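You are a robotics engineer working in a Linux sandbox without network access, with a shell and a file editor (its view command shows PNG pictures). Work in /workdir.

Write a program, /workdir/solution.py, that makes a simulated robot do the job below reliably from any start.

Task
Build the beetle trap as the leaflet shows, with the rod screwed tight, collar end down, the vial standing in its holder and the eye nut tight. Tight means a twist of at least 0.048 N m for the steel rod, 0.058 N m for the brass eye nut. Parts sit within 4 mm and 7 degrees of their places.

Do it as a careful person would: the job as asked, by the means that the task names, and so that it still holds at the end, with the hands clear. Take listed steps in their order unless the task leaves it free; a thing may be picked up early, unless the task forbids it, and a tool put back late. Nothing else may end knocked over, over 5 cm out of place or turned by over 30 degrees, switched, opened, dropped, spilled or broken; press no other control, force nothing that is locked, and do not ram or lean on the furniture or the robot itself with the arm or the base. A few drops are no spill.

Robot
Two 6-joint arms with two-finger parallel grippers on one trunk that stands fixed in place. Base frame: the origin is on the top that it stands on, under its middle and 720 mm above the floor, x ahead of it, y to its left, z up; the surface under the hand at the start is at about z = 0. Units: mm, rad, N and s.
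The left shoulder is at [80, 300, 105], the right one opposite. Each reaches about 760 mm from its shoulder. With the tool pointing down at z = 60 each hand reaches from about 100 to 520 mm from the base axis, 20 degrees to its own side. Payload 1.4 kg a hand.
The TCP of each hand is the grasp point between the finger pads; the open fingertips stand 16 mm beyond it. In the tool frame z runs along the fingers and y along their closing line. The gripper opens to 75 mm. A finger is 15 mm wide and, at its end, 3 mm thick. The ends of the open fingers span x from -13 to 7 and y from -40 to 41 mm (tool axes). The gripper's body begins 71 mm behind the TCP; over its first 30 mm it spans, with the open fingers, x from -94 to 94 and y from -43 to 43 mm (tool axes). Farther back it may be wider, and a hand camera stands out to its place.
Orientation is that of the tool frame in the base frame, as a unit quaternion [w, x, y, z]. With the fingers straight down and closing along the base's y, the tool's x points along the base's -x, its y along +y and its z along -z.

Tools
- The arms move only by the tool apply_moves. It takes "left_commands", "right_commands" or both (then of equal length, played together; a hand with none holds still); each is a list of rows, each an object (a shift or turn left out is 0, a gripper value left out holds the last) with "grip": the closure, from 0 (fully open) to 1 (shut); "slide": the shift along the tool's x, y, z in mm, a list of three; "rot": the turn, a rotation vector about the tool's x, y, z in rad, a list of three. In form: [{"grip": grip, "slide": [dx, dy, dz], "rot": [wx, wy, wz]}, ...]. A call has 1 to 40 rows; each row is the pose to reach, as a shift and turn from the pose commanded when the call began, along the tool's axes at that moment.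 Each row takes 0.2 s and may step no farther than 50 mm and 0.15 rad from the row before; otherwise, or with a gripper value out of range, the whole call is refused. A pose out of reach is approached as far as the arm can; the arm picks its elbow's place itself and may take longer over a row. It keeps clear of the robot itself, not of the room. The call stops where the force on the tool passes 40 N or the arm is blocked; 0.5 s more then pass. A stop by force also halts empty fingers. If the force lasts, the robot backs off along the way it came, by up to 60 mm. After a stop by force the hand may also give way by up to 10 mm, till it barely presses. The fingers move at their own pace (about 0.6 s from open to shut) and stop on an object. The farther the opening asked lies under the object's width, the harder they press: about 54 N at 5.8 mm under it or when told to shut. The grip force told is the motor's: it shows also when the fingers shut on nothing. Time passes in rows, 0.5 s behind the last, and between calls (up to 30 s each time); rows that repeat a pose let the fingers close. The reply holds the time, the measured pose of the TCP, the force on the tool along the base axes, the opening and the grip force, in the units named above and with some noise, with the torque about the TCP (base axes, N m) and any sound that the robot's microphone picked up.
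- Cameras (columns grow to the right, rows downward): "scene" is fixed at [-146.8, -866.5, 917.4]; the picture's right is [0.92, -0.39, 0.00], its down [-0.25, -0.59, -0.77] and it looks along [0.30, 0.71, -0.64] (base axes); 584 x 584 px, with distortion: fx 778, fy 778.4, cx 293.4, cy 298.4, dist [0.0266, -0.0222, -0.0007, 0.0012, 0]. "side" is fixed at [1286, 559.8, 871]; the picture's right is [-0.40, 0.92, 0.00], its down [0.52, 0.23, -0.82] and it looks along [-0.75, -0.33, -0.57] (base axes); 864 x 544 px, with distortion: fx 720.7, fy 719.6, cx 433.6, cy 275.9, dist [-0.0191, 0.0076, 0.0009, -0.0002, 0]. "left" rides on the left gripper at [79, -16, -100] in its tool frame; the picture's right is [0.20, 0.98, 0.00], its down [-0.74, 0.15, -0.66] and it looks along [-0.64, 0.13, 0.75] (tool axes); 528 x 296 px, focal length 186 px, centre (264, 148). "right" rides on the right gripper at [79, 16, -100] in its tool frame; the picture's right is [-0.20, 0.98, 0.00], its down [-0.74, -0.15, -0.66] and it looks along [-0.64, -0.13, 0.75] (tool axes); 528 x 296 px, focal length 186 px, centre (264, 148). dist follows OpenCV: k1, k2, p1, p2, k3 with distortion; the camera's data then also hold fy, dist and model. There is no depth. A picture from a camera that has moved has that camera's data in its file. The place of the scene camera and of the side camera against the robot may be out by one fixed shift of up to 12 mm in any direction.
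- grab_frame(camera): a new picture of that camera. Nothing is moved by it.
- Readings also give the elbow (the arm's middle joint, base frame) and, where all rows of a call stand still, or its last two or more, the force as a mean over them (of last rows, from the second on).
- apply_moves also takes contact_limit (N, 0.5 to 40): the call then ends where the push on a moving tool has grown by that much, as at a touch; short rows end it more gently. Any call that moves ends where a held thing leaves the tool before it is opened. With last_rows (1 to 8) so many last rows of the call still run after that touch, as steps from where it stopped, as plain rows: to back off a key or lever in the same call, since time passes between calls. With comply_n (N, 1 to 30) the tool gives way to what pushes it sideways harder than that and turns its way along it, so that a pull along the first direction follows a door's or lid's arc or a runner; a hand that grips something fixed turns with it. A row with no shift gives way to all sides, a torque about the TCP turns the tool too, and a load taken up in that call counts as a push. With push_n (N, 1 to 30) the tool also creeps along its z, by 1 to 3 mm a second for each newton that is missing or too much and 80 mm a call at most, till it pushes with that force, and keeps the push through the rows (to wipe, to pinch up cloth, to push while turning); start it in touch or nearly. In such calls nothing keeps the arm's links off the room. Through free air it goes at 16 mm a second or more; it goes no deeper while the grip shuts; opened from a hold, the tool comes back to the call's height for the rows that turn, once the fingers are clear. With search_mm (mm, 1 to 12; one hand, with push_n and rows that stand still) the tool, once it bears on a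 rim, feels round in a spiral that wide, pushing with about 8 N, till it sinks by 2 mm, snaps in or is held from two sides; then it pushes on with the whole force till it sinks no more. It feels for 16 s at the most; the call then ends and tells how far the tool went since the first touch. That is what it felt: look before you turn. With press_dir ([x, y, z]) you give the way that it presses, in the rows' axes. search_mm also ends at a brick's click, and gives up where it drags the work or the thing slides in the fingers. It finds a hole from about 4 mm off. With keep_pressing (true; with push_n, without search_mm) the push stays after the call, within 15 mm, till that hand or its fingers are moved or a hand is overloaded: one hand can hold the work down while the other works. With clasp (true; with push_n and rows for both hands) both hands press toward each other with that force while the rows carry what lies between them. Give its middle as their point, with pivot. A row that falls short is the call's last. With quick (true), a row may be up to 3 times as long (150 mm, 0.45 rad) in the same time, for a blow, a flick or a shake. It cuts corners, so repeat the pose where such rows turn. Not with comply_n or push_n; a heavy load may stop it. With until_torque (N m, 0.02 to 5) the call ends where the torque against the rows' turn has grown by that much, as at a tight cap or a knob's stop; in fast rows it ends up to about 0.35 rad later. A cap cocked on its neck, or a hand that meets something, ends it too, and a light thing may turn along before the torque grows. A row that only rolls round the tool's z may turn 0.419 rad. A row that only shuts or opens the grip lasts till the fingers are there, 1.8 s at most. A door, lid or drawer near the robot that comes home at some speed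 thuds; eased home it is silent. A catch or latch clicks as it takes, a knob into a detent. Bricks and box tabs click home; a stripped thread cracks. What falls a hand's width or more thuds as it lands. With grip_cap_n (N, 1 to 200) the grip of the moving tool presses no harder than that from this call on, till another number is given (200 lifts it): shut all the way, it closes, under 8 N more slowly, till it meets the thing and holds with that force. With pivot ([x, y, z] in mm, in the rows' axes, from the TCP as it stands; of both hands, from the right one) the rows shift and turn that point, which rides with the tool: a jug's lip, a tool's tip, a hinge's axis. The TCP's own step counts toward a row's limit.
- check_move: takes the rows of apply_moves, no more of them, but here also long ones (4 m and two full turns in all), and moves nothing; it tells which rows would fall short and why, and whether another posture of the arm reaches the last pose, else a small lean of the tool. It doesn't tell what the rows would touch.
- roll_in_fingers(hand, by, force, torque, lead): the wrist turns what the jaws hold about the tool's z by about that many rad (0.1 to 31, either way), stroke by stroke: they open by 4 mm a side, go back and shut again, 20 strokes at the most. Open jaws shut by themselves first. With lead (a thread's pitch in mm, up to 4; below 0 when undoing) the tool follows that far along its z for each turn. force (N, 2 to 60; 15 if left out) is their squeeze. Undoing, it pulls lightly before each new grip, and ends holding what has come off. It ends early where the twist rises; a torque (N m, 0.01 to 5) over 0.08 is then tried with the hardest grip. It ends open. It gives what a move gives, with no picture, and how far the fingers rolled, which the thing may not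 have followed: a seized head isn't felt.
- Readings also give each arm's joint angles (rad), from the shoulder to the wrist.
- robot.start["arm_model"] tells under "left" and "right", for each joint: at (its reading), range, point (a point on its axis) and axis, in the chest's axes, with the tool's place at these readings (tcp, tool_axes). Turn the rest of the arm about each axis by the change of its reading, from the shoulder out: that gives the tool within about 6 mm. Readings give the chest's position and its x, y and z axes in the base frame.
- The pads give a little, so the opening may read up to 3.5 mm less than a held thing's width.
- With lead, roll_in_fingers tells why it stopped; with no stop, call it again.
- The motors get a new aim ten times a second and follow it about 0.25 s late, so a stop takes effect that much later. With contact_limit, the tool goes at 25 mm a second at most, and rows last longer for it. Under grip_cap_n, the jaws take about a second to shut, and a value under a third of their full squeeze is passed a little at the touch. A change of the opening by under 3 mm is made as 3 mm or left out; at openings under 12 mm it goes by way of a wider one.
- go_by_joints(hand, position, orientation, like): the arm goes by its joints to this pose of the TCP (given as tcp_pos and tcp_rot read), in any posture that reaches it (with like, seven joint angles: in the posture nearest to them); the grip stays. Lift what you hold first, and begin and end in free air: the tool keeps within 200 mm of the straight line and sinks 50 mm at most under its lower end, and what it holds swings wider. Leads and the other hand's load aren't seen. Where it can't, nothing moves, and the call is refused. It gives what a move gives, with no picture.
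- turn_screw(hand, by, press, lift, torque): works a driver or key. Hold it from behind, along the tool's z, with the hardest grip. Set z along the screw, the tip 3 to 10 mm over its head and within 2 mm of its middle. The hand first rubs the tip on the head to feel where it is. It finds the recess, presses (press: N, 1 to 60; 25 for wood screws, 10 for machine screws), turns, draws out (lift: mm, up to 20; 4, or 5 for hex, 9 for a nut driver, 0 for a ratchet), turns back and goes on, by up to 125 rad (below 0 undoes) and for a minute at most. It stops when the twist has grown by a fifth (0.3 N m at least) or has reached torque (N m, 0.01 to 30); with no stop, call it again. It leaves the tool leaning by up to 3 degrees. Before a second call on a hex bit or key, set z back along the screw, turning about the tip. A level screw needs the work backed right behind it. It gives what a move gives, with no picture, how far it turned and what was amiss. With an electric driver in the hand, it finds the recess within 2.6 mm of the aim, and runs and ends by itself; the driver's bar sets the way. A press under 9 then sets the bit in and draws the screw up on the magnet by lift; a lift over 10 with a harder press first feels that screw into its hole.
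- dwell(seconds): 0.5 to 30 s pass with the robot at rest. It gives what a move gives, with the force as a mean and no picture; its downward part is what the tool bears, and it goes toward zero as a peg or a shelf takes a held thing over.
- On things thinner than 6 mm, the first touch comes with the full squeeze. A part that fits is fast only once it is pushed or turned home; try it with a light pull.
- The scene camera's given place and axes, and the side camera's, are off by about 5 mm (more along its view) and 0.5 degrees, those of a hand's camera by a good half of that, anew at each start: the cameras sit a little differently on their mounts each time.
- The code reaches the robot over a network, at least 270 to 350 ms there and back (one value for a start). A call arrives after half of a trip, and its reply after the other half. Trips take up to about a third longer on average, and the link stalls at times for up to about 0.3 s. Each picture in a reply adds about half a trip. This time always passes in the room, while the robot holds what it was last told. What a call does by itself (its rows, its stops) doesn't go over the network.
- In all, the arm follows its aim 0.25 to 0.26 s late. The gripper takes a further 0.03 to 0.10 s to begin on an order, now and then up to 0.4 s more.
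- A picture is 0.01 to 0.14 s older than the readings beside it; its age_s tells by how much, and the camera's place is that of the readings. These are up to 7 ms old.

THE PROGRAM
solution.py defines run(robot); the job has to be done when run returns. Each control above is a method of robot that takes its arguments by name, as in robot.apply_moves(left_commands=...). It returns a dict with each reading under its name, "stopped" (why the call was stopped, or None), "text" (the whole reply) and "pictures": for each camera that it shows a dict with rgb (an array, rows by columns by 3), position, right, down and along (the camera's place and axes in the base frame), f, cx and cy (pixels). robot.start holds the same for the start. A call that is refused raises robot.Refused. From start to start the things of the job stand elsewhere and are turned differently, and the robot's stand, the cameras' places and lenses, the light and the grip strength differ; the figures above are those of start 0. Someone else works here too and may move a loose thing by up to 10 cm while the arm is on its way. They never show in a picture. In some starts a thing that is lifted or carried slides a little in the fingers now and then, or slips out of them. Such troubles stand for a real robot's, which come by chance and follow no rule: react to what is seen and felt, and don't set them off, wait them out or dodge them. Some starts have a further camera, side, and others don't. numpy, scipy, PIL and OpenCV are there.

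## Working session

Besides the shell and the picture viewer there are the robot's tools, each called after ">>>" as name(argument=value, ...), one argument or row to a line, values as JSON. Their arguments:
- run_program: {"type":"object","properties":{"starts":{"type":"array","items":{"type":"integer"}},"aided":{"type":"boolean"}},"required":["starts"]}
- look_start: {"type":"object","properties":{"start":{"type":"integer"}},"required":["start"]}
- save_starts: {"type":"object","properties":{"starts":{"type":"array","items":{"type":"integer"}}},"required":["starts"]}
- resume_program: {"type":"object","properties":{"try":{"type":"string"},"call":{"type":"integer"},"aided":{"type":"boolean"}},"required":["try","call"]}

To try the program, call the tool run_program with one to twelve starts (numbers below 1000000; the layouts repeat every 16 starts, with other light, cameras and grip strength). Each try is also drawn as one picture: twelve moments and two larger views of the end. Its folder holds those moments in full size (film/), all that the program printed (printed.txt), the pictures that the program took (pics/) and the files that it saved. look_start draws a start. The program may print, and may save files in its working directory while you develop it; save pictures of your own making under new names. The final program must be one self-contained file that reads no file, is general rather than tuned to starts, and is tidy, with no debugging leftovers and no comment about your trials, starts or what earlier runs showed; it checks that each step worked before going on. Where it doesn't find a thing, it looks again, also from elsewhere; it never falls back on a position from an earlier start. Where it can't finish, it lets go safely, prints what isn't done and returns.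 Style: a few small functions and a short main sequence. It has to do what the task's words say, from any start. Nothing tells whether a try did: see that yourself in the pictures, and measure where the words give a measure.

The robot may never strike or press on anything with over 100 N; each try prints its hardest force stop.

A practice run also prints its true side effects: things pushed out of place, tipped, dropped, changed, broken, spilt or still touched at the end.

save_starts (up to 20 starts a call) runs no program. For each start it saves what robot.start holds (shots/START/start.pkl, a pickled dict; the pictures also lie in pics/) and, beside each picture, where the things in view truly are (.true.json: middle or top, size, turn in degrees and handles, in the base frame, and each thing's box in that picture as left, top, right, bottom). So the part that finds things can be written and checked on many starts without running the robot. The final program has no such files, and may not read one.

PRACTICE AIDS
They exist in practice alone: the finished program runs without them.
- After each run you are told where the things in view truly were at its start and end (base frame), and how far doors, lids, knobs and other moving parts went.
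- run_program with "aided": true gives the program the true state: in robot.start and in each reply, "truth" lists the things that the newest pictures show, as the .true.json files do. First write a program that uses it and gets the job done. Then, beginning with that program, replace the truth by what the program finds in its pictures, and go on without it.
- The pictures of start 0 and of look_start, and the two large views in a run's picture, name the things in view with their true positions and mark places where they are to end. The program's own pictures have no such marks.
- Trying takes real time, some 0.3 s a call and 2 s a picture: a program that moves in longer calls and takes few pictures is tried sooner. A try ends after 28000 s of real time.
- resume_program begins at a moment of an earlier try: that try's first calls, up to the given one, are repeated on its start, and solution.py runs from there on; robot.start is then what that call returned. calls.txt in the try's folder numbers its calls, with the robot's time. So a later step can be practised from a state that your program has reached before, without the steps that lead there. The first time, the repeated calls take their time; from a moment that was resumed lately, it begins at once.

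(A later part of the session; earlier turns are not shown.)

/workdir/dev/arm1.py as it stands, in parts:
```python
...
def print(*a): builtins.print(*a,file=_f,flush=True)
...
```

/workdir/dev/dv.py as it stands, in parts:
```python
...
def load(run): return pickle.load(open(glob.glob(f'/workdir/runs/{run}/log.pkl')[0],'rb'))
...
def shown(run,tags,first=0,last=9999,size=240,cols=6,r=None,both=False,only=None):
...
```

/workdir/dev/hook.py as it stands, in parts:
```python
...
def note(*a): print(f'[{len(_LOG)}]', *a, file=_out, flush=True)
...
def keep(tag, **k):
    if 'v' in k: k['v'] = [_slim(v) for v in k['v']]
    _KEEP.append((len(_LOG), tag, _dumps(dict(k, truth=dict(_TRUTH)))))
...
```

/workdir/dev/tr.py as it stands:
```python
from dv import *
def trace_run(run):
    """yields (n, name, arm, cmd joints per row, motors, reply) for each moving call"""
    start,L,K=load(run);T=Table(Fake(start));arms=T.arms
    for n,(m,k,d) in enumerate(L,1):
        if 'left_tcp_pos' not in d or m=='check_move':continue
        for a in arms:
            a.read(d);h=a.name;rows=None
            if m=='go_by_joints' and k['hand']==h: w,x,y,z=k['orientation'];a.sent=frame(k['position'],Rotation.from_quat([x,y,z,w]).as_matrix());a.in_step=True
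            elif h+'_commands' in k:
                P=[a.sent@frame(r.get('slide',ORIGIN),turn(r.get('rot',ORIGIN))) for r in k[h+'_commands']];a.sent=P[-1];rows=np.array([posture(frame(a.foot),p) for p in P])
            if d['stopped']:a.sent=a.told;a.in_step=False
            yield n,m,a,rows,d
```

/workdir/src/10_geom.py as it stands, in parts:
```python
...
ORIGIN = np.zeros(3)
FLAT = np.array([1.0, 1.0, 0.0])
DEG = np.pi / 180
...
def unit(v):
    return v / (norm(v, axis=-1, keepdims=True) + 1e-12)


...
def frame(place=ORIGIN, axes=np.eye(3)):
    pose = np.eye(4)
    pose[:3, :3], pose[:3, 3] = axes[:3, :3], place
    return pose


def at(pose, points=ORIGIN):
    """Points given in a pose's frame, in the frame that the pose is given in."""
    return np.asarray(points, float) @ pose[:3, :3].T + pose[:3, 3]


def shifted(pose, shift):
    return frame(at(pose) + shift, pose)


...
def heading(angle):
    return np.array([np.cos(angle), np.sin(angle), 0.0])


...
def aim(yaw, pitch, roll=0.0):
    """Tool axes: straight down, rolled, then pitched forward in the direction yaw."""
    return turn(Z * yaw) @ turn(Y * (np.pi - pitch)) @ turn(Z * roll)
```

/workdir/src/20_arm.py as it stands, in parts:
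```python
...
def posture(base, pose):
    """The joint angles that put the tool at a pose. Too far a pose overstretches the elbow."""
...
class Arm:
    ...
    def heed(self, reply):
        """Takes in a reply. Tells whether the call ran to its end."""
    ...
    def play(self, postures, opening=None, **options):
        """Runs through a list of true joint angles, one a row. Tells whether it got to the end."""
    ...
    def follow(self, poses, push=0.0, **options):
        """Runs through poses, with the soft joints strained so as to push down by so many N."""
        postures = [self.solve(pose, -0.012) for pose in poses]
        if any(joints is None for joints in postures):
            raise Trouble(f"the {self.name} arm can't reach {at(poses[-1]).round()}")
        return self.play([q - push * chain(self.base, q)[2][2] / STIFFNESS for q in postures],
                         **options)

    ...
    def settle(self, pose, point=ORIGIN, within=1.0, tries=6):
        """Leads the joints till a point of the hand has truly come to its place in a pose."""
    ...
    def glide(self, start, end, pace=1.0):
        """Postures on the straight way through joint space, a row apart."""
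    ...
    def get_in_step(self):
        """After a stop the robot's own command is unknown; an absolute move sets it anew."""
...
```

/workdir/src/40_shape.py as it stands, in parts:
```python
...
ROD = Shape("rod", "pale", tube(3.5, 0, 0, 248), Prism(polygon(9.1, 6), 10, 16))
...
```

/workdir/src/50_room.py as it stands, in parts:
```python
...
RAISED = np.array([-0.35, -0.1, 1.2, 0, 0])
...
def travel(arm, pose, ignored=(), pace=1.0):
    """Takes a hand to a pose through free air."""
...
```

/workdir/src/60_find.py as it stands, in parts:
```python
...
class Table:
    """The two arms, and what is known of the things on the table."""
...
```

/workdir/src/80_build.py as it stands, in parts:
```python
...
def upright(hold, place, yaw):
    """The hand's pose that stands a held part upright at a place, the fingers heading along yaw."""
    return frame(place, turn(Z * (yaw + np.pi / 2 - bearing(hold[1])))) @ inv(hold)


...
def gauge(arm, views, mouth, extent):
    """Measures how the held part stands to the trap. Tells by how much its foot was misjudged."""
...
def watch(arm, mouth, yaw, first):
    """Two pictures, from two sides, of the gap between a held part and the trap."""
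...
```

```bash
cd /workdir; ./py - <<'E'
from tr import *
np.set_printoptions(precision=1,suppress=True,linewidth=220)
q0=None
for n,m,a,rows,d in trace_run('021_start1'):
    if a.name=='left' and rows is not None and 92<=n<=153:
        if q0 is None: q0=a.motors.copy();p0=at(a.told)
        print(n,len(rows),'cmd',(rows[-1]-q0)*1000,'mot',(a.motors-q0)*1000,'lag',(rows[-1]-a.motors)*1000,'tcp',at(a.told)-p0,'sent',at(a.sent)-p0)
E
```

```text
92 1 cmd [  3.5  -5.2  -8.5 -13.5  -2.8  -0.6] mot [0. 0. 0. 0. 0. 0.] lag [  3.5  -5.2  -8.5 -13.5  -2.8  -0.6] tcp [0. 0. 0.] sent [ 2.1 -1.4  8.4]
93 1 cmd [  3.  -10.4 -14.3  -6.7  -5.   -2.2] mot [-1.7 -2.9 -0.1  3.  -0.2 -0.1] lag [  4.7  -7.5 -14.2  -9.6  -4.7  -2.1] tcp [-0.7 -0.2  0.5] sent [ 1.9 -2.  11.4]
94 1 cmd [  3.  -12.8 -19.   -3.   -6.7  -3.4] mot [ 2.  -7.5 -7.8 16.6 -3.6 -5.1] lag [  1.   -5.3 -11.1 -19.6  -3.1   1.7] tcp [0.  0.1 2.7] sent [ 2.  -2.7 13.5]
95 1 cmd [  2.9 -12.3 -18.7  -7.   -7.1  -2.6] mot [-2.2 -8.4 -9.2 15.9 -0.3 -2.1] lag [  5.2  -3.8  -9.5 -23.   -6.9  -0.5] tcp [-0.7 -0.7  3.8] sent [ 2.1 -3.  14. ]
100 1 cmd [  5.3  -5.7 -16.8 -11.8  -9.8  -3.9] mot [-1.2 -8.3 -8.  10.5 -1.7 -1.9] lag [  6.5   2.6  -8.8 -22.3  -8.1  -2. ] tcp [-0.4 -0.8  4.3] sent [ 2.8 -3.2 11.7]
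101 1 cmd [  7.5   1.  -14.7 -17.2 -14.1  -5. ] mot [-5.7  1.  -6.6 -3.8  1.9 -2. ] lag [ 13.3  -0.   -8.1 -13.5 -16.   -3. ] tcp [-0.5 -2.8  3.3] sent [ 3.4 -3.6  9.4]
102 1 cmd [ 11.6   0.4 -13.9 -12.3 -18.9  -5.9] mot [ 1.1  2.1 -5.2  2.4 -5.1 -5. ] lag [ 10.5  -1.7  -8.8 -14.8 -13.8  -0.9] tcp [ 0.4 -1.4  0.9] sent [ 3.8 -2.7  8.2]
103 1 cmd [ 13.3  -0.6 -14.  -11.7 -19.9  -5.8] mot [ 0.2  1.9 -5.3  2.3 -3.  -5. ] lag [ 13.1  -2.5  -8.7 -14.  -16.9  -0.8] tcp [ 0.3 -1.4  1.1] sent [ 4.1 -2.3  8.5]
104 1 cmd [ 14.6  -1.4 -14.1 -11.1 -20.8  -5.7] mot [ 4.5  0.4  0.   0.  -9.3 -5.1] lag [ 10.1  -1.8 -14.1 -11.1 -11.6  -0.6] tcp [ 0.5 -0.3 -0.3] sent [ 4.4 -1.9  8.6]
105 1 cmd [ 14.6  -1.5 -16.2  -9.6 -20.   -5.5] mot [ 3.5  1.1 -0.5  0.7 -7.3 -5.1] lag [ 11.1  -2.6 -15.7 -10.3 -12.7  -0.5] tcp [ 0.4 -0.4 -0.4] sent [ 4.6 -2.   9.3]
106 1 cmd [ 14.5  -1.9 -18.1  -8.4 -19.2  -5.4] mot [ 3.7  1.2 -0.8  0.5 -7.3 -5.1] lag [ 10.8  -3.1 -17.3  -8.9 -11.9  -0.3] tcp [ 0.5 -0.4 -0.3] sent [ 4.8 -2.1 10. ]
107 1 cmd [ 14.5  -2.4 -20.   -7.1 -18.5  -5.2] mot [  8.3   1.1  -3.    3.5 -12.   -5. ] lag [  6.2  -3.5 -17.  -10.6  -6.5  -0.2] tcp [1.5 0.1 0. ] sent [ 4.9 -2.2 10.7]
108 1 cmd [ 12.9  -2.8 -20.9  -7.  -16.5  -5.1] mot [  7.7   1.5  -3.2   3.4 -10.4  -5.1] lag [  5.3  -4.3 -17.7 -10.4  -6.1   0. ] tcp [1.5 0.1 0. ] sent [ 4.7 -2.4 11.3]
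109 1 cmd [ 11.4  -3.3 -21.8  -6.8 -14.6  -4.9] mot [ 3.1 -0.8 -7.1 10.  -9.3 -5.1] lag [  8.2  -2.5 -14.6 -16.8  -5.3   0.2] tcp [ 0.4 -1.1  1.2] sent [ 4.5 -2.7 11.9]
110 1 cmd [ 10.4  -3.  -21.1  -9.3 -13.   -4.8] mot [  4.8  -1.3  -6.7   9.2 -10.7  -5.2] lag [  5.6  -1.7 -14.4 -18.5  -2.3   0.4] tcp [ 0.7 -0.8  1.3] sent [ 4.4 -2.8 12. ]
111 7 cmd [ 10.4  19.8   5.2 -58.3 -13.1  -4.8] mot [  2.1  12.7  11.7 -40.1  -8.8  -4. ] lag [  8.3   7.   -6.6 -18.2  -4.2  -0.8] tcp [ 0.9 -2.3 -1.6] sent [ 4.6 -3.1  2.4]
112 1 cmd [ 10.4  24.3  10.5 -37.8 -14.9  -4.7] mot [  2.4  12.6  15.3 -45.8  -9.3  -4.1] lag [ 7.9 11.7 -4.8  8.  -5.6 -0.7] tcp [ 0.8 -2.1 -1.9] sent [ 3.1 -1.5 -5.9]
113 1 cmd [ 10.3  28.9  15.8 -17.4 -16.7  -4.7] mot [  2.   13.   15.6 -45.7  -8.8  -3.9] lag [ 8.3 15.9  0.2 28.3 -7.9 -0.8] tcp [ 0.7 -2.1 -2.2] sent [  1.4   0.4 -14.1]
114 1 cmd [ 10.3  33.5  21.1   3.1 -18.5  -4.7] mot [  2.9  14.7  11.7 -39.1  -9.3  -4.1] lag [ 7.4 18.8  9.4 42.2 -9.2 -0.6] tcp [ 1.1 -2.2 -2.5] sent [ -0.3   2.4 -22.2]
115 3 cmd [ 10.3 -10.7 -31.    8.4 -13.   -4.8] mot [  2.6  -9.5 -18.   30.   -7.5  -4.1] lag [  7.7  -1.2 -13.  -21.7  -5.5  -0.6] tcp [ 0.3 -0.8  5. ] sent [ 4.3 -2.7 15.5]
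116 1 cmd [ 10.4  -8.6 -28.2   3.3 -13.   -4.8] mot [  7.1  -9.3 -17.6  30.2  -9.8  -4. ] lag [  3.3   0.7 -10.5 -26.8  -3.2  -0.8] tcp [1.3 0.2 4.7] sent [ 4.3 -2.7 14.5]
121 1 cmd [  8.8  -4.8  -6.8 -33.  -10.2   1.3] mot [ 2.7 -9.8 -1.6 -8.9 -6.8  2. ] lag [  6.1   5.   -5.2 -24.2  -3.3  -0.7] tcp [ 0.5 -0.5  6. ] sent [ 3.7 -1.8 11.4]
122 1 cmd [  5.8   1.6   1.6 -41.9  -6.8   1.9] mot [  3.3   0.3  11.6 -33.2  -7.    2. ] lag [  2.5   1.3 -10.   -8.8   0.3  -0.1] tcp [ 0.7 -0.4  1.6] sent [ 2.9 -1.8  7.3]
123 1 cmd [  3.4   0.3  -0.2 -33.4  -4.    2.4] mot [  3.5  -1.2  11.9 -21.   -7.    2. ] lag [ -0.1   1.5 -12.2 -12.4   3.    0.4] tcp [ 0.1  0.6 -0.5] sent [ 2.2 -1.8  6.8]
124 1 cmd [  1.6   0.   -1.7 -32.9  -1.9   2.8] mot [ -2.   -0.2  12.1 -21.   -4.9   2. ] lag [  3.5   0.2 -13.8 -11.9   3.    0.8] tcp [-1.2 -0.7 -0.9] sent [ 2.  -2.1  7.5]
125 1 cmd [  2.   -0.6  -3.  -32.5  -1.    3.1] mot [  0.8  -2.7  12.3 -17.8  -7.4   1.9] lag [  1.2   2.1 -15.4 -14.7   6.4   1.2] tcp [-0.9  0.1 -0.8] sent [ 2.3 -2.   8.2]
126 1 cmd [  2.3  -0.2  -4.4 -33.4   0.2   3.4] mot [ -3.7  -2.5  11.6 -17.2   3.    2. ] lag [  6.    2.3 -16.  -16.2  -2.8   1.4] tcp [-1.3  0.3 -0.5] sent [ 2.7 -2.   8.9]
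127 1 cmd [  3.4   0.1  -5.5 -34.5  -2.    3.7] mot [ -2.9  -2.6  11.6 -17.2   1.6   1.9] lag [  6.3   2.7 -17.1 -17.3  -3.6   1.8] tcp [-1.2  0.3 -0.5] sent [ 3.  -2.3  9.4]
128 1 cmd [  4.4   0.4  -6.6 -35.6  -4.2   4. ] mot [  1.4  -3.1  11.3 -18.3  -0.2   2.9] lag [  3.1   3.5 -17.9 -17.3  -4.    1.1] tcp [-0.1  1.2  0. ] sent [ 3.3 -2.5 10. ]
129 1 cmd [  5.    1.   -7.6 -36.3  -5.9   3.9] mot [ -2.6  -2.5   7.2 -17.4   1.6   2.9] lag [  7.6   3.4 -14.7 -18.9  -7.5   1. ] tcp [-0.6 -0.3  1.4] sent [ 3.5 -2.8 10.3]
130 7 cmd [  5.1  24.6  18.4 -85.9  -5.9   3.9] mot [ -0.7  17.6  23.9 -71.9   1.8   2.9] lag [  5.8   6.9  -5.5 -14.   -7.7   1. ] tcp [ 1.2 -1.6 -1.9] sent [ 3.7 -3.1  0.7]
131 1 cmd [  5.   29.1  23.7 -65.4  -7.7   4. ] mot [ -5.4  16.2  26.3 -74.8   5.    5. ] lag [ 10.4  12.9  -2.6   9.4 -12.6  -1. ] tcp [ 0.  -2.1 -1.8] sent [ 2.2 -1.4 -7.5]
132 1 cmd [  5.   33.7  29.  -44.8  -9.4   4. ] mot [  0.2  16.8  28.1 -76.4  -0.2   3. ] lag [ 4.8 16.9  0.9 31.6 -9.2  1. ] tcp [ 1.  -1.2 -2.5] sent [  0.6   0.4 -15.7]
133 1 cmd [  4.9  38.3  34.3 -24.3 -11.1   4. ] mot [ -4.9  18.5  28.3 -78.3   1.5   4.9] lag [  9.8  19.8   6.   54.  -12.7  -0.9] tcp [-0.1 -2.5 -2.8] sent [ -1.2   2.4 -23.8]
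134 3 cmd [  5.   -7.  -17.5 -18.4  -5.9   3.9] mot [ 0.7 -6.7 -2.1 -0.  -2.2  5. ] lag [  4.3  -0.3 -15.4 -18.4  -3.7  -1. ] tcp [0.1 0.1 3.3] sent [ 3.4 -2.7 13.9]
135 1 cmd [  5.   -4.8 -14.6 -23.5  -5.9   3.9] mot [ 0.9 -6.3 -1.4 -1.7 -2.1  7. ] lag [  4.2   1.5 -13.2 -21.8  -3.7  -3. ] tcp [0.2 0.2 3.2] sent [ 3.5 -2.8 12.9]
140 1 cmd [  3.8  -0.6 -21.7 -15.3  -5.1   1.3] mot [ 1.1 -4.8 -3.4 -1.7 -2.2  5. ] lag [  2.7   4.2 -18.4 -13.6  -2.9  -3.7] tcp [ 0.5 -0.2  3.5] sent [ 3.7 -3.9 12.7]
145 1 cmd [  2.9   7.  -22.5 -16.5  -4.3   1.3] mot [ 2.  -1.1 -8.4  5.2 -3.   2. ] lag [  0.9   8.1 -14.1 -21.8  -1.3  -0.7] tcp [ 1.  -0.7  2.9] sent [ 4.  -4.7 10.5]
146 1 cmd [  1.9  11.3 -20.7 -20.9  -4.1  -1.2] mot [-1.1  6.5 -7.9 -1.5 -1.9  2.1] lag [  2.9   4.8 -12.7 -19.4  -2.2  -3.3] tcp [ 0.8 -2.2  1.3] sent [ 3.8 -5.3  9. ]
147 1 cmd [  1.1   9.9 -19.4 -20.1  -3.9  -3.3] mot [ 1.   5.9 -8.3  0.3 -3.1  2. ] lag [  0.1   4.  -11.1 -20.4  -0.8  -5.3] tcp [ 1.2 -1.7  1.3] sent [ 3.4 -5.3  8.9]
148 1 cmd [  0.4   9.1 -18.3 -20.4  -3.8  -4.9] mot [-2.8  6.4 -8.6  0.2 -1.9  2. ] lag [  3.3   2.7  -9.7 -20.6  -1.9  -7. ] tcp [ 0.3 -2.7  1.3] sent [ 3.  -5.3  8.7]
149 1 cmd [  0.3   8.2 -17.3 -20.6  -3.6  -6.2] mot [-0.9  5.9 -8.7  0.2 -3.5  1.9] lag [  1.2   2.3  -8.6 -20.7  -0.1  -8.1] tcp [ 0.7 -2.4  1.5] sent [ 2.9 -5.2  8.7]
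150 1 cmd [  0.2   7.6 -16.2 -20.7  -3.3  -7.4] mot [-2.1  6.3 -6.6 -3.8 -2.3 -0.1] lag [  2.3   1.3  -9.6 -16.9  -1.   -7.4] tcp [ 0.4 -2.6  1.3] sent [ 2.7 -5.1  8.5]
151 1 cmd [  0.1   6.8 -16.  -19.3  -3.   -7.9] mot [-3.1  4.1 -3.1 -3.5 -1.8  0.1] lag [  3.2   2.6 -12.9 -15.8  -1.2  -7.9] tcp [-0.3 -2.1  0.5] sent [ 2.6 -4.9  8.4]
152 7 cmd [  0.1  29.7  10.1 -68.3  -3.   -7.9] mot [ -4.3  26.3  23.  -55.6  -0.    0. ] lag [  4.4   3.4 -12.9 -12.7  -3.   -7.9] tcp [-0.3 -2.5 -8.1] sent [ 2.7 -5.1 -1.2]
153 10 cmd [  531.6   121.    -73.7   -27.4 -1408.5   304.6] mot [  528.    113.3   -53.3   -17.2 -1396.1   300. ] lag [  3.6   7.8 -20.4 -10.2 -12.4   4.6] tcp [  5.2   1.5 -10.8] sent [ 9.4 -0.4 -3.4]
```

```bash
cd /workdir; cat > dev/e14.py <<'E'
def run(robot):
    table = Table(robot); arm = table.arms[0]
    pose = frame([358, 28, 200], aim(-0.5, 75 * DEG))
    arm.get_in_step()
    arm.play(arm.glide(arm.wanted, np.r_[0, RAISED]))
    arm.play(arm.glide(arm.wanted, posture(arm.base, pose)))
    p0 = at(arm.sent); q0 = posture(frame(arm.foot), arm.sent)
    r = unit((p0 - arm.foot) * FLAT); t = np.cross(Z, r); B = np.array([r, t, Z])
    def show(tag): note(tag, 'sent', B @ (at(arm.sent) - p0), 'told', B @ (at(arm.told) - p0), 'lag', (posture(frame(arm.foot), arm.sent) - arm.motors) * 1000, arm.reply['left_joint angles'])
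    for k in range(14): arm.follow([pose]); show('same')
    for k in range(8): arm.heed(robot.dwell(seconds=0.5)); show('dwell')
    for k in range(14): arm.follow([shifted(pose, 0.01 * (k % 2) * Z)]); show('tiny')
    for k in range(24): arm.follow([shifted(pose, 0.25 * k * t)]); show('ramp')
    for k in range(14): arm.follow([shifted(pose, -1.0 * k * Z)]); show('down')
    for k in range(8): arm.follow([shifted(pose, s * t) for s in (-4, -4, -3, -2, -1, -.5, 0, 0)]); show('onesided')
    for k in range(8): arm.follow([shifted(pose, s * t) for s in (-4, -4, -3, -2, -1, -.5, 0)]); show('onesided1')
    for k in range(8): arm.follow([shifted(pose, s * t) for s in (-4, -4, -3, -2, -1, -.5, 0)], contact_limit=30); show('limit')
E
./mk e14.py
```

```text
(no output)
```

>>> run_program(
  starts=[1],
  aided=true,
)

```text
start 1: the program ran to its end; ended at 146 s after 101 calls; force stops 0; side effects: none; picture: runs/022_start1/film.png
truly, at the start (base frame, mm): white collecting cup middle [360.0, 29.0, 25.0], turned 40.0 degrees; green strainer middle [123.0, -45.0, 8.0], turned 21.0 degrees; black spacer middle [243.0, -95.0, 8.0], turned -92.0 degrees; red funnel middle [194.0, 405.0, 16.0], turned -119.0 degrees; black spacer middle [374.0, -77.0, 8.0], turned -56.0 degrees; red funnel middle [365.0, 252.0, 24.0], turned -90.0 degrees; black spacer middle [223.0, -345.0, 16.0], turned 66.0 degrees; red funnel middle [448.0, 393.0, 21.0], turned -102.0 degrees; yellow lure holder middle [526.0, -397.0, 19.0], turned -46.0 degrees; brown lure vial middle [261.0, -379.0, 16.0], turned 85.0 degrees; white rain roof middle [427.0, -278.0, 19.0], turned 179.0 degrees; steel rod middle [367.0, 171.0, 24.0], turned -90.0 degrees; brass eye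 nut middle [486.0, -37.0, 9.0], turned 161.0 degrees; funnel board middle [365.0, 260.0, 15.0], turned -90.0 degrees; roof board middle [365.0, -230.0, 15.0], turned -90.0 degrees; beetle trap leaflet middle [616.0, 15.0, 133.0], turned -90.0 degrees
truly, at the end (base frame, mm): white collecting cup middle [360.0, 29.0, 25.0], turned 40.0 degrees; green strainer middle [123.0, -45.0, 8.0], turned 21.0 degrees; black spacer middle [243.0, -95.0, 8.0], turned -92.0 degrees; red funnel middle [194.0, 405.0, 16.0], turned -119.0 degrees; black spacer middle [374.0, -77.0, 8.0], turned -56.0 degrees; red funnel middle [365.0, 252.0, 24.0], turned -90.0 degrees; black spacer middle [223.0, -345.0, 16.0], turned 66.0 degrees; red funnel middle [448.0, 393.0, 21.0], turned -102.0 degrees; yellow lure holder middle [526.0, -397.0, 19.0], turned -46.0 degrees; brown lure vial middle [261.0, -379.0, 16.0], turned 85.0 degrees; white rain roof middle [427.0, -278.0, 19.0], turned 179.0 degrees; steel rod middle [367.0, 171.0, 24.0], turned -90.0 degrees; brass eye nut middle [486.0, -37.0, 9.0], turned 161.0 degrees; roof board middle [365.0, -230.0, 15.0], turned -90.0 degrees; beetle trap leaflet middle [616.0, 15.0, 133.0], turned -90.0 degrees; funnel board middle [365.0, 260.0, 15.0], turned -90.0 degrees
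```

```bash
cd /workdir; cut -c1-135 runs/022_start1/out.txt | sed 's/  */ /g'
```

```text
[4] same sent [0. 0. 0.] told [-3.16 0.47 1.01] lag [ 0.01 15.33 -9.64 -1.75 0.89 -4.64] [0.869, -0.311, 0.0, 2.316, -0.159, 1.923, 
[5] same sent [0. 0. 0.] told [-3.16 0.47 1.01] lag [ 0.01 15.33 -9.64 -1.75 0.89 -4.64] [0.869, -0.311, 0.0, 2.316, -0.159, 1.923, 
[6] same sent [0. 0. 0.] told [-3.16 0.47 0.91] lag [ 0. 15.18 -9.72 -1.77 0.9 -4.64] [0.869, -0.311, 0.0, 2.316, -0.159, 1.923, 
[7] same sent [0. 0. 0.] told [-3.16 0.47 0.91] lag [ 0. 15.18 -9.72 -1.77 0.9 -4.64] [0.869, -0.311, 0.0, 2.316, -0.159, 1.923, 
[8] same sent [0. 0. 0.] told [-3.23 0.4 0.81] lag [ 0.19 15.34 -9.99 -1.95 0.92 -4.64] [0.869, -0.311, 0.0, 2.316, -0.159, 1.923, 
[9] same sent [0. 0. 0.] told [-3.23 0.4 0.81] lag [ 0.19 15.34 -9.99 -1.95 0.92 -4.64] [0.869, -0.311, 0.0, 2.316, -0.159, 1.923, 
[10] same sent [0. 0. 0.] told [-3.23 0.4 0.71] lag [ 0.18 15.18 -10.07 -1.98 0.93 -4.64] [0.869, -0.311, 0.0, 2.316, -0.159, 
[11] same sent [0. 0. 0.] told [-3.23 0.4 0.71] lag [ 0.18 15.18 -10.07 -1.98 0.93 -4.64] [0.869, -0.311, 0.0, 2.316, -0.159, 
[12] same sent [0. 0. 0.] told [-3.23 0.4 0.61] lag [ 0.18 15.03 -10.15 -2. 0.95 -4.63] [0.869, -0.311, 0.0, 2.316, -0.159, 
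[13] same sent [0. 0. 0.] told [-3.23 0.4 0.61] lag [ 0.18 15.03 -10.15 -2. 0.95 -4.63] [0.869, -0.311, 0.0, 2.316, -0.159, 
[14] same sent [0. 0. 0.] told [-3.17 0.32 0.61] lag [ 0.29 14.77 -9.99 -1.87 1.05 -4.6 ] [0.869, -0.311, 0.0, 2.316, -0.159, 1.923,
[15] same sent [0. 0. 0.] told [-3.24 0.26 0.51] lag [ 0.48 14.93 -10.26 -2.05 1.07 -4.6 ] [0.869, -0.311, 0.0, 2.316, -0.159, 
[16] same sent [0. 0. 0.] told [-3.24 0.26 0.51] lag [ 0.48 14.93 -10.26 -2.05 1.07 -4.6 ] [0.869, -0.311, 0.0, 2.316, -0.159, 
[17] same sent [0. 0. 0.] told [-3.17 0.32 0.31] lag [ 0.28 14.31 -10.24 -1.94 1.09 -4.59] [0.869, -0.311, 0.0, 2.316, -0.159, 
[18] dwell sent [0. 0. 0.] told [-3.17 0.32 0.31] lag [ 0.28 14.31 -10.24 -1.94 1.09 -4.59] [0.869, -0.311, 0.0, 2.316, -0.159,
[19] dwell sent [0. 0. 0.] told [-3.17 0.32 0.21] lag [ 0.27 14.16 -10.32 -1.97 1.1 -4.59] [0.869, -0.311, 0.0, 2.316, -0.159,
[20] dwell sent [0. 0. 0.] told [-3.17 0.32 0.21] lag [ 0.27 14.16 -10.32 -1.97 1.1 -4.59] [0.869, -0.311, 0.0, 2.316, -0.159,
[21] dwell sent [0. 0. 0.] told [-3.17 0.32 0.11] lag [ 0.27 14.01 -10.4 -1.99 1.12 -4.59] [0.869, -0.311, 0.0, 2.316, -0.159,
[22] dwell sent [0. 0. 0.] told [-3.24 0.26 0.11] lag [ 0.41 14.47 -11.1 -1.3 1.23 -4.54] [0.869, -0.311, 0.0, 2.318, -0.159,
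[23] dwell sent [0. 0. 0.] told [-3.24 0.26 0.11] lag [ 0.41 14.47 -11.1 -1.3 1.23 -4.54] [0.869, -0.311, 0.0, 2.318, -0.159,
[24] dwell sent [0. 0. 0.] told [-3.24 0.26 0.01] lag [ 0.4 14.32 -11.18 -1.32 1.24 -4.54] [0.869, -0.311, 0.0, 2.318, -0.159,
[25] dwell sent [0. 0. 0.] told [-3.24 0.26 0.01] lag [ 0.4 14.32 -11.18 -1.32 1.24 -4.54] [0.869, -0.311, 0.0, 2.318, -0.159,
[26] tiny sent [0. 0. 0.] told [-3.24 0.26 0.01] lag [ 0.4 14.32 -11.18 -1.32 1.24 -4.54] [0.869, -0.311, 0.0, 2.318, -0.159, 
[27] tiny sent [0. 0. 0.01] told [-3.24 0.26 -0.09] lag [ 0.4 14.16 -11.29 -1.3 1.26 -4.54] [0.869, -0.311, 0.0, 2.318, -0
[28] tiny sent [0. 0. 0.] told [-3.24 0.26 -0.09] lag [ 0.4 14.17 -11.26 -1.34 1.26 -4.54] [0.869, -0.311, 0.0, 2.318, -0.159, 
[29] tiny sent [0. 0. 0.01] told [-3.24 0.26 -0.09] lag [ 0.4 14.16 -11.29 -1.3 1.26 -4.54] [0.869, -0.311, 0.0, 2.318, -0
[30] tiny sent [0. 0. 0.] told [-3.24 0.26 -0.19] lag [ 0.39 14.01 -11.34 -1.37 1.27 -4.53] [0.869, -0.311, 0.0, 2.318, -0.159, 
[31] tiny sent [0. 0. 0.01] told [-3.24 0.26 -0.19] lag [ 0.39 14. -11.37 -1.33 1.27 -4.53] [0.869, -0.311, 0.0, 2.318, -0
[32] tiny sent [0. 0. 0.] told [-3.24 0.26 -0.19] lag [ 0.39 14.01 -11.34 -1.37 1.27 -4.53] [0.869, -0.311, 0.0, 2.318, -0.159, 
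[33] tiny sent [0. 0. 0.01] told [-3.31 0.19 -0.19] lag [ 0.58 14.32 -11.56 -1.48 1.28 -4.53] [0.869, -0.311, 0.0, 2.318, -0
[34] tiny sent [0. 0. 0.] told [-3.39 0.12 -0.19] lag [ 0.77 14.64 -11.71 -1.68 1.29 -4.54] [0.869, -0.311, 0.0, 2.318, -0.159, 
[35] tiny sent [0. 0. 0.01] told [-3.39 0.12 -0.19] lag [ 0.77 14.63 -11.74 -1.64 1.29 -4.54] [0.869, -0.311, 0.0, 2.318, -0
[36] tiny sent [0. 0. 0.] told [-3.39 0.12 -0.19] lag [ 1.43 14.39 -11.61 -1.58 -0.4 -4.45] [0.869, -0.311, 0.0, 2.318, -0.159, 
[37] tiny sent [0. 0. 0.01] told [-3.39 0.12 -0.19] lag [ 1.43 14.38 -11.64 -1.54 -0.4 -4.45] [0.869, -0.311, 0.0, 2.318, -0
[38] tiny sent [0. 0. 0.] told [-3.39 0.12 -0.29] lag [ 1.43 14.24 -11.69 -1.61 -0.39 -4.45] [0.869, -0.311, 0.0, 2.318, -0.159, 
[39] tiny sent [0. 0. 0.01] told [-3.39 0.12 -0.29] lag [ 1.43 14.23 -11.72 -1.56 -0.39 -4.45] [0.869, -0.311, 0.0, 2.318, -0
[40] ramp sent [0. 0. 0.] told [-3.39 0.12 -0.29] lag [ 1.43 14.24 -11.69 -1.61 -0.39 -4.45] [0.869, -0.311, 0.0, 2.318, -0.159, 
[41] ramp sent [ 0. 0.25 -0. ] told [-3.25 -0.03 -0.49] lag [ 2.98 13.09 -11.2 -1.65 -1.97 -4.33] [0.871, -0.309, 0.0, 2.318,
[42] ramp sent [ 0. 0.5 -0. ] told [-2.48 -0.13 -1.79] lag [ 3.86 7.88 -10.79 0.58 -2.7 -3.99] [0.871, -0.305, 0.0, 2.318, -0
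[43] ramp sent [ 0. 0.75 -0.01] told [-1.94 0.9 -1.69] lag [ 0.83 5.77 -8.21 -0.58 -0.51 -3.7 ] [0.866, -0.302, 0.0, 2.314, -0.16
[44] ramp sent [ 0. 1. -0.01] told [-2.04 0.27 -1.49] lag [ 3.95 6.16 -8.08 -0.76 -2.83 -3.52] [0.869, -0.302, 0.0, 2.314, -0.16
[45] ramp sent [ 0. 1.25 -0.01] told [-1.51 0.88 -2.19] lag [ 3.07 2.87 -7.52 0.57 -3.44 -3.14] [0.867, -0.3, 0.0, 2.314, -0.162,
[46] ramp sent [ 0. 1.5 -0.01] told [-1.59 0.81 -2.19] lag [ 4.21 3.04 -7.57 0.32 -4.34 -2.86] [0.867, -0.3, 0.0, 2.314, -0.162,
[47] ramp sent [ 0. 1.75 -0.01] told [-1.51 0.88 -2.09] lag [ 4.97 2.76 -7.18 0.4 -5.27 -2.57] [0.867, -0.3, 0.0, 2.314, -0.162,
[48] ramp sent [ 0. 2. -0.01] told [-1.44 0.81 -2.09] lag [ 6.03 2.36 -6.89 0.44 -6.08 -2.25] [0.867, -0.3, 0.0, 2.314, -0.162,
[49] ramp sent [ 0. 2.25 -0.02] told [-1.44 0.81 -1.99] lag [ 6.99 2.39 -6.68 0.36 -7. -1.96] [0.867, -0.3, 0.0, 2.314, -0.162,
[50] ramp sent [ 0. 2.5 -0.02] told [-0.83 1.77 -2.49] lag [ 5.26 -0.66 -6.94 4.03 -7.62 -1.87] [0.866, -0.297, 0.0, 2.314, -0.16
[51] ramp sent [ 0. 2.75 -0.02] told [-1.03 2.13 -2.29] lag [ 5.55 0.27 -7.18 3.71 -9.04 -1.45] [0.864, -0.298, 0.0, 2.314, -0.16
[52] ramp sent [ 0. 3. -0.02] told [-0.97 1.78 -2.19] lag [ 7.47 -0.17 -5.97 2.29 -10.2 -1.22] [0.866, -0.298, 0.0, 2.314,
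[53] ramp sent [ 0. 3.25 -0.02] told [-0.97 1.78 -2.19] lag [ 8.46 -0.09 -6.69 3.67 -11.2 -0.96] [0.866, -0.298, 0.0, 2.314,
[54] ramp sent [ 0. 3.5 -0.02] told [-0.9 1.84 -2.09] lag [ 9.23 -0.38 -6.3 3.75 -12.13 -0.68] [0.866, -0.298, 0.0, 2.314,
[55] ramp sent [ 0. 3.74 -0.03] told [-0.9 1.84 -2.09] lag [ 10.17 -0.5 -6.18 3.66 -13.04 -0.39] [0.866, -0.298, 0.0, 2.314,
[56] ramp sent [ 0. 3.99 -0.03] told [-0.8 2.33 -1.99] lag [ 9.8 -0.86 -5.69 3.66 -13.77 -0.05] [0.864, -0.297, 0.0, 2.314,
[57] ramp sent [ 0. 4.24 -0.03] told [-0.59 3.88 -1.99] lag [ 5.63 -1.48 -5.19 3.86 -11.61 0.26] [0.859, -0.297, 0.0, 2.314,
[58] ramp sent [ 0. 4.49 -0.03] told [-0.59 3.88 -1.99] lag [ 6.58 -1.6 -5.07 3.77 -12.52 0.55] [0.859, -0.297, 0.0, 2.314,
[59] ramp sent [ 0. 4.74 -0.03] told [-0.59 3.88 -1.99] lag [ 7.53 -1.72 -4.95 3.67 -13.43 0.84] [0.859, -0.297, 0.0, 2.314,
[60] ramp sent [ 0. 4.99 -0.04] told [-0.21 4.36 -2.39] lag [ 6.23 -3.52 -5.06 5.39 -11.72 0.28] [0.855, -0.295, 0.0, 2.314,
[61] ramp sent [ 0. 5.24 -0.04] told [-0.21 4.36 -2.39] lag [ 7.18 -3.64 -4.94 5.3 -12.63 0.57] [0.855, -0.295, 0.0, 2.314,
[62] ramp sent [ 0. 5.49 -0.04] told [-0.22 5.56 -2.49] lag [ 4.05 -3.49 -5.19 5.24 -10.74 0.81] [0.852, -0.297, 0.0, 2.314,
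[63] ramp sent [ 0. 5.74 -0.04] told [-0.22 5.56 -2.49] lag [ 5.1 -3.67 -4.93 4.94 -11.89 1.03] [0.852, -0.295, 0.0, 2.314,
[64] down sent [0. 0. 0.] told [-0.06 0.18 -3.19] lag [ 1.01 -4.03 -7.23 7.69 -2.46 -4.46] [0.869, -0.293, 0.0, 2.314, -0.168, 1.927,
[65] down sent [-0. -0.01 -1. ] told [ 0.33 -0.55 -3.69] lag [ 2.66 -5.52 -3.48 4.6 -2.47 -4.48] [0.871, -0.291, 0.0, 2.314, -0.16
[66] down sent [-0. -0.02 -2. ] told [ 0.03 -0.96 -3.69] lag [ 4.74 -3.77 -0.63 -0.19 -4.97 -4.64] [0.874, -0.291, 0.0, 2.314, -0.16
[67] down sent [-0.01 -0.03 -3. ] told [ 0.6 -0.85 -2.79] lag [ 4.15 -3.16 2.36 1.27 -4.75 -4.61] [0.873, -0.291, 0.0, 2.314, -0.17
[68] down sent [-0.01 -0.04 -4. ] told [ 1.2 -1.66 -3.19] lag [ 6.39 -4.96 4.63 2.37 -5.95 -4.68] [0.876, -0.288, 0.0, 2.316, -0.18
[69] down sent [-0.01 -0.05 -5. ] told [ 1.06 -1.51 -3.99] lag [ 5.8 -4.3 5.7 -0.14 -5.34 -4.55] [0.874, -0.288, 0.0, 2.318, -0.18
[70] down sent [-0.01 -0.06 -6. ] told [ 0.84 -1.71 -4.69] lag [ 6.27 -3.02 5.98 -1.61 -5.16 -4.53] [0.874, -0.288, 0.0, 2.321, -0.18
[71] down sent [-0.02 -0.07 -7. ] told [ 0.81 -0.93 -5.89] lag [ 4.07 -2.41 2.78 3.31 -4.47 -4.62] [0.873, -0.288, 0.0, 2.328, -0.19
[72] down sent [-0.02 -0.08 -8. ] told [ 0.3 -1.12 -7.09] lag [ 5.1 -0.87 1.79 1.65 -5.53 -4.67] [0.874, -0.288, 0.0, 2.332, -0.19
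[73] down sent [-0.02 -0.09 -9. ] told [ 1.23 -1.09 -7.79] lag [ 4.75 -4.15 3.85 4.56 -5.66 -4.72] [0.874, -0.283, 0.0, 2.334, -0.20
[74] down sent [ -0.02 -0.1 -10. ] told [ 0.81 -0.93 -8.89] lag [ 4.52 -2.83 3.76 1.87 -5.78 -4.78] [0.874, -0.283, 0.0, 2.337, -0
[75] down sent [ -0.03 -0.11 -11. ] told [ 0.83 -0.5 -10.39] lag [ 2.75 -3.13 1.78 4.44 -4.06 -4.61] [0.871, -0.283, 0.0, 2.342,
[76] down sent [ -0.03 -0.12 -12. ] told [ 0.64 -1.49 -11.29] lag [ 5.56 -2.41 1.82 3.47 -4.95 -4.6 ] [0.874, -0.283, 0.0, 2.346,
[77] down sent [ -0.03 -0.14 -13. ] told [ 0.59 -0.99 -12.89] lag [ 4.53 -3.19 0.78 4.25 -5.46 -4.77] [0.874, -0.281, 0.0, 2.349,
[78] onesided sent [0. 0. 0.] told [ 0.58 -1.27 -4.49] lag [ 7.78 -10.11 -5.82 8.8 -11.66 -2.51] [0.876, -0.286, 0.0, 2.313, -0.1
[79] onesided sent [0. 0. 0.] told [ 1.1 -0.8 -2.29] lag [ 6.89 -9.33 -1.27 7.84 -13.28 -0.7 ] [0.876, -0.286, 0.0, 2.307, -0.1
[80] onesided sent [0. 0. 0.] told [ 1.25 -0.53 -2.09] lag [ 5.95 -9.57 -0.76 8.17 -12.78 -0.56] [0.874, -0.286, 0.0, 2.307, -0.1
[81] onesided sent [0. 0. 0.] told [ 0.99 -1.57 -1.89] lag [ 9.56 -8.55 -1.1 7.83 -15.13 -0.66] [0.878, -0.286, 0.0, 2.307, -0.1
[82] onesided sent [0. 0. 0.] told [ 1.06 -1.65 -1.79] lag [ 9.68 -8.66 -0.86 7.98 -15.04 -0.63] [0.878, -0.286, 0.0, 2.307, -0.1
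[83] onesided sent [0. 0. 0.] told [ 1.09 -0.94 -1.79] lag [ 7.88 -8.77 -0.79 8.04 -14.94 -0.6 ] [0.876, -0.286, 0.0, 2.307, -0.1
[84] onesided sent [0. 0. 0.] told [ 1.22 -1.23 -1.39] lag [ 8.74 -8.82 0.13 8. -15.39 -0.72] [0.878, -0.286, 0.0, 2.306, -0.1
[85] onesided sent [0. 0. 0.] told [ 1.54 -0.4 -1.59] lag [ 5.44 -9.99 0.46 8.65 -12.56 -0.49] [0.874, -0.288, 0.0, 2.306, -0.1
[86] onesided1 sent [0. 0. 0.] told [ 1.68 -0.55 -1.69] lag [ 5.45 -10.61 0.8 8.65 -11.75 -0.54] [0.874, -0.286, 0.0, 2.306, -0.
[87] onesided1 sent [0. 0. 0.] told [ 1.6 -0.75 -1.59] lag [ 6.28 -10.23 0.72 8.55 -12.49 -0.47] [0.874, -0.286, 0.0, 2.306, -0.
[88] onesided1 sent [0. 0. 0.] told [ 1.12 -1.72 -1.79] lag [ 10.61 -9.21 -0.68 8.46 -17.03 -0.61] [0.88, -0.288, 0.0, 2.307, -0.1
[89] onesided1 sent [0. 0. 0.] told [ 1.23 -0.95 -1.79] lag [ 7.05 -9.01 -0.69 8.42 -12.89 -0.58] [0.876, -0.288, 0.0, 2.307, -0.
[90] onesided1 sent [0. 0. 0.] told [ 1.01 -1.15 -2.09] lag [ 8.23 -8.91 -0.95 7.25 -14.47 -0.47] [0.876, -0.288, 0.0, 2.307, -0.
[91] onesided1 sent [0. 0. 0.] told [ 1.37 -1.1 -1.69] lag [ 7.39 -9.63 0.53 7.35 -12.96 -0.6 ] [0.876, -0.286, 0.0, 2.306, -0.
[92] onesided1 sent [0. 0. 0.] told [ 1.47 -0.46 -1.79] lag [ 5.24 -9.98 0.61 7.45 -11.56 -0.49] [0.873, -0.286, 0.0, 2.306, -0.
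[93] onesided1 sent [0. 0. 0.] told [ 1.71 0.16 -1.69] lag [ 2.21 -10.17 0.63 8.49 -7.93 -0.59] [0.871, -0.286, 0.0, 2.306, -0.
[94] limit sent [0. 0. 0.] told [ 1.43 -1.17 -1.49] lag [ 7.54 -9.48 0.43 8.27 -12.93 -0.6 ] [0.876, -0.286, 0.0, 2.306, -0.169,
[95] limit sent [0. 0. 0.] told [ 1.37 -0.96 -1.49] lag [ 7.77 -9.52 0.4 8.26 -14.84 -0.57] [0.876, -0.286, 0.0, 2.306, -0.169,
[96] limit sent [0. 0. 0.] told [ 1.65 -1.11 -1.69] lag [ 7.96 -10.72 0.07 10.24 -14.6 -0.51] [0.876, -0.286, 0.0, 2.306, -0.171,
[97] limit sent [0. 0. 0.] told [ 1.66 -0.83 -1.59] lag [ 6.66 -10.6 0.93 8.72 -13.04 -0.61] [0.876, -0.286, 0.0, 2.306, -0.169,
[98] limit sent [0. 0. 0.] told [ 1.95 -0.7 -1.39] lag [ 5.5 -10.97 0.81 10.71 -11.67 1.49] [0.874, -0.286, 0.0, 2.306, -0.171,
[99] limit sent [0. 0. 0.] told [ 1.92 -1.41 -1.29] lag [ 7.58 -11.02 1.72 9.24 -12.54 1.53] [0.876, -0.286, 0.0, 2.306, -0.169,
[100] limit sent [0. 0. 0.] told [ 1.79 0.37 -1.59] lag [ 1.72 -10.37 0.92 8.69 -8.06 -0.62] [0.871, -0.286, 0.0, 2.306, -0.169
[101] limit sent [0. 0. 0.] told [ 1.45 -0.89 -1.89] lag [ 5.36 -9.48 -0.5 8.6 -9.68 1.48] [0.874, -0.288, 0.0, 2.307, -0.169, 1.93
[101] real 79 cpu 1
```

```bash
cd /workdir; ./py - <<'E'
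from dv import *
shown('021_start1','gauge',0,9999,size=260,cols=6,r=28,both=True,only=(99,120,144))
E
```

```text
(no output)
```

View /workdir/pics/a.png

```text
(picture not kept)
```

```bash
cd /workdir; cat > dev/e15.py <<'E'
def insert(arm, yaw, mouth, extent, depth):
    def over(height, off=ORIGIN):
        return upright(arm.hold, at(arm.table.trap.pose, mouth + height * Z) + off, yaw)
    r = heading(yaw); t = np.cross(Z, r); B = np.array([r, t, Z])
    def rel(): return B @ (at(arm.pose @ arm.hold) - at(arm.table.trap.pose, mouth))
    travel(arm, over(55 if arm.load.shape is ROD else 20))
    for look, height in enumerate((12, 5)):
        arm.settle(over(height), at(arm.hold), 1.5)
        views = watch(arm, mouth, yaw, look == 0)
        gauge(arm, views, mouth, extent)
    for a in (-2.4, -1.2, 0, 1.2, 2.4):
        for b in (-2.4, -1.2, 0, 1.2, 2.4):
            o = a * r + b * t
            arm.follow([over(h, o) for h in (10, 8, 6, 4, 3, 2.5)])
            before = rel()
            arm.follow([over(h, o) for h in (1.5, 0.5, -.5, -1.5)])
            mid = rel()
            arm.follow([over(h, o) for h in (-2.5, -3.5, -4.5)])
            note('peck', a, b, before, mid, rel())
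            keep('peck', v=[arm.other.look()], items=[(ROD, arm.pose @ arm.hold)])
            arm.follow([over(h, o) for h in (0, 5, 10)])
    views = watch(arm, mouth, yaw, look == 0)
    gauge(arm, views, mouth, extent)
    raise SystemError
E
./mk e15.py 021_start1 63
```

```text
(no output)
```

>>> resume_program(
  try="021_start1",
  call=63,
  aided=true,
)

```text
start 1: the program ran to its end; ended at 390 s after 157 calls; force stops 0; side effects: trap rod is still touched; picture: runs/023_start1/film.png
truly, at the start (base frame, mm): white collecting cup middle [360.0, 29.0, 25.0], turned 40.0 degrees; green strainer middle [123.0, -45.0, 8.0], turned 21.0 degrees; black spacer middle [243.0, -95.0, 8.0], turned -92.0 degrees; red funnel middle [194.0, 405.0, 16.0], turned -119.0 degrees; black spacer middle [374.0, -77.0, 8.0], turned -56.0 degrees; red funnel middle [365.0, 252.0, 24.0], turned -90.0 degrees; black spacer middle [223.0, -345.0, 16.0], turned 66.0 degrees; red funnel middle [448.0, 393.0, 21.0], turned -102.0 degrees; yellow lure holder middle [526.0, -397.0, 19.0], turned -46.0 degrees; brown lure vial middle [261.0, -379.0, 16.0], turned 85.0 degrees; white rain roof middle [427.0, -278.0, 19.0], turned 179.0 degrees; steel rod middle [367.0, 171.0, 24.0], turned -90.0 degrees; brass eye nut middle [486.0, -37.0, 9.0], turned 161.0 degrees; funnel board middle [365.0, 260.0, 15.0], turned -90.0 degrees; roof board middle [365.0, -230.0, 15.0], turned -90.0 degrees; beetle trap leaflet middle [616.0, 15.0, 133.0], turned -90.0 degrees
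truly, at the end (base frame, mm): white collecting cup middle [352.0, 37.0, 29.0], turned 43.0 degrees; green strainer middle [123.0, -45.0, 8.0], turned 21.0 degrees; black spacer middle [243.0, -95.0, 8.0], turned -92.0 degrees; red funnel middle [194.0, 405.0, 16.0], turned -119.0 degrees; black spacer middle [374.0, -77.0, 8.0], turned -56.0 degrees; red funnel middle [365.0, 252.0, 24.0], turned -90.0 degrees; black spacer middle [223.0, -345.0, 16.0], turned 66.0 degrees; red funnel middle [448.0, 393.0, 21.0], turned -102.0 degrees; yellow lure holder middle [526.0, -397.0, 19.0], turned -46.0 degrees; brown lure vial middle [261.0, -379.0, 16.0], turned 85.0 degrees; white rain roof middle [427.0, -278.0, 19.0], turned 179.0 degrees; steel rod middle [360.0, 32.0, 140.0], turned -129.0 degrees; brass eye nut middle [486.0, -37.0, 9.0], turned 161.0 degrees; roof board middle [365.0, -230.0, 15.0], turned -90.0 degrees; beetle trap leaflet middle [616.0, 15.0, 133.0], turned -90.0 degrees; funnel board middle [365.0, 260.0, 15.0], turned -90.0 degrees
truly, parts that move: corn mill crank turns from 0 (shut) to 360 (open) degrees: -0 at the start, -0 to -0 on the way, -0 at the end
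```

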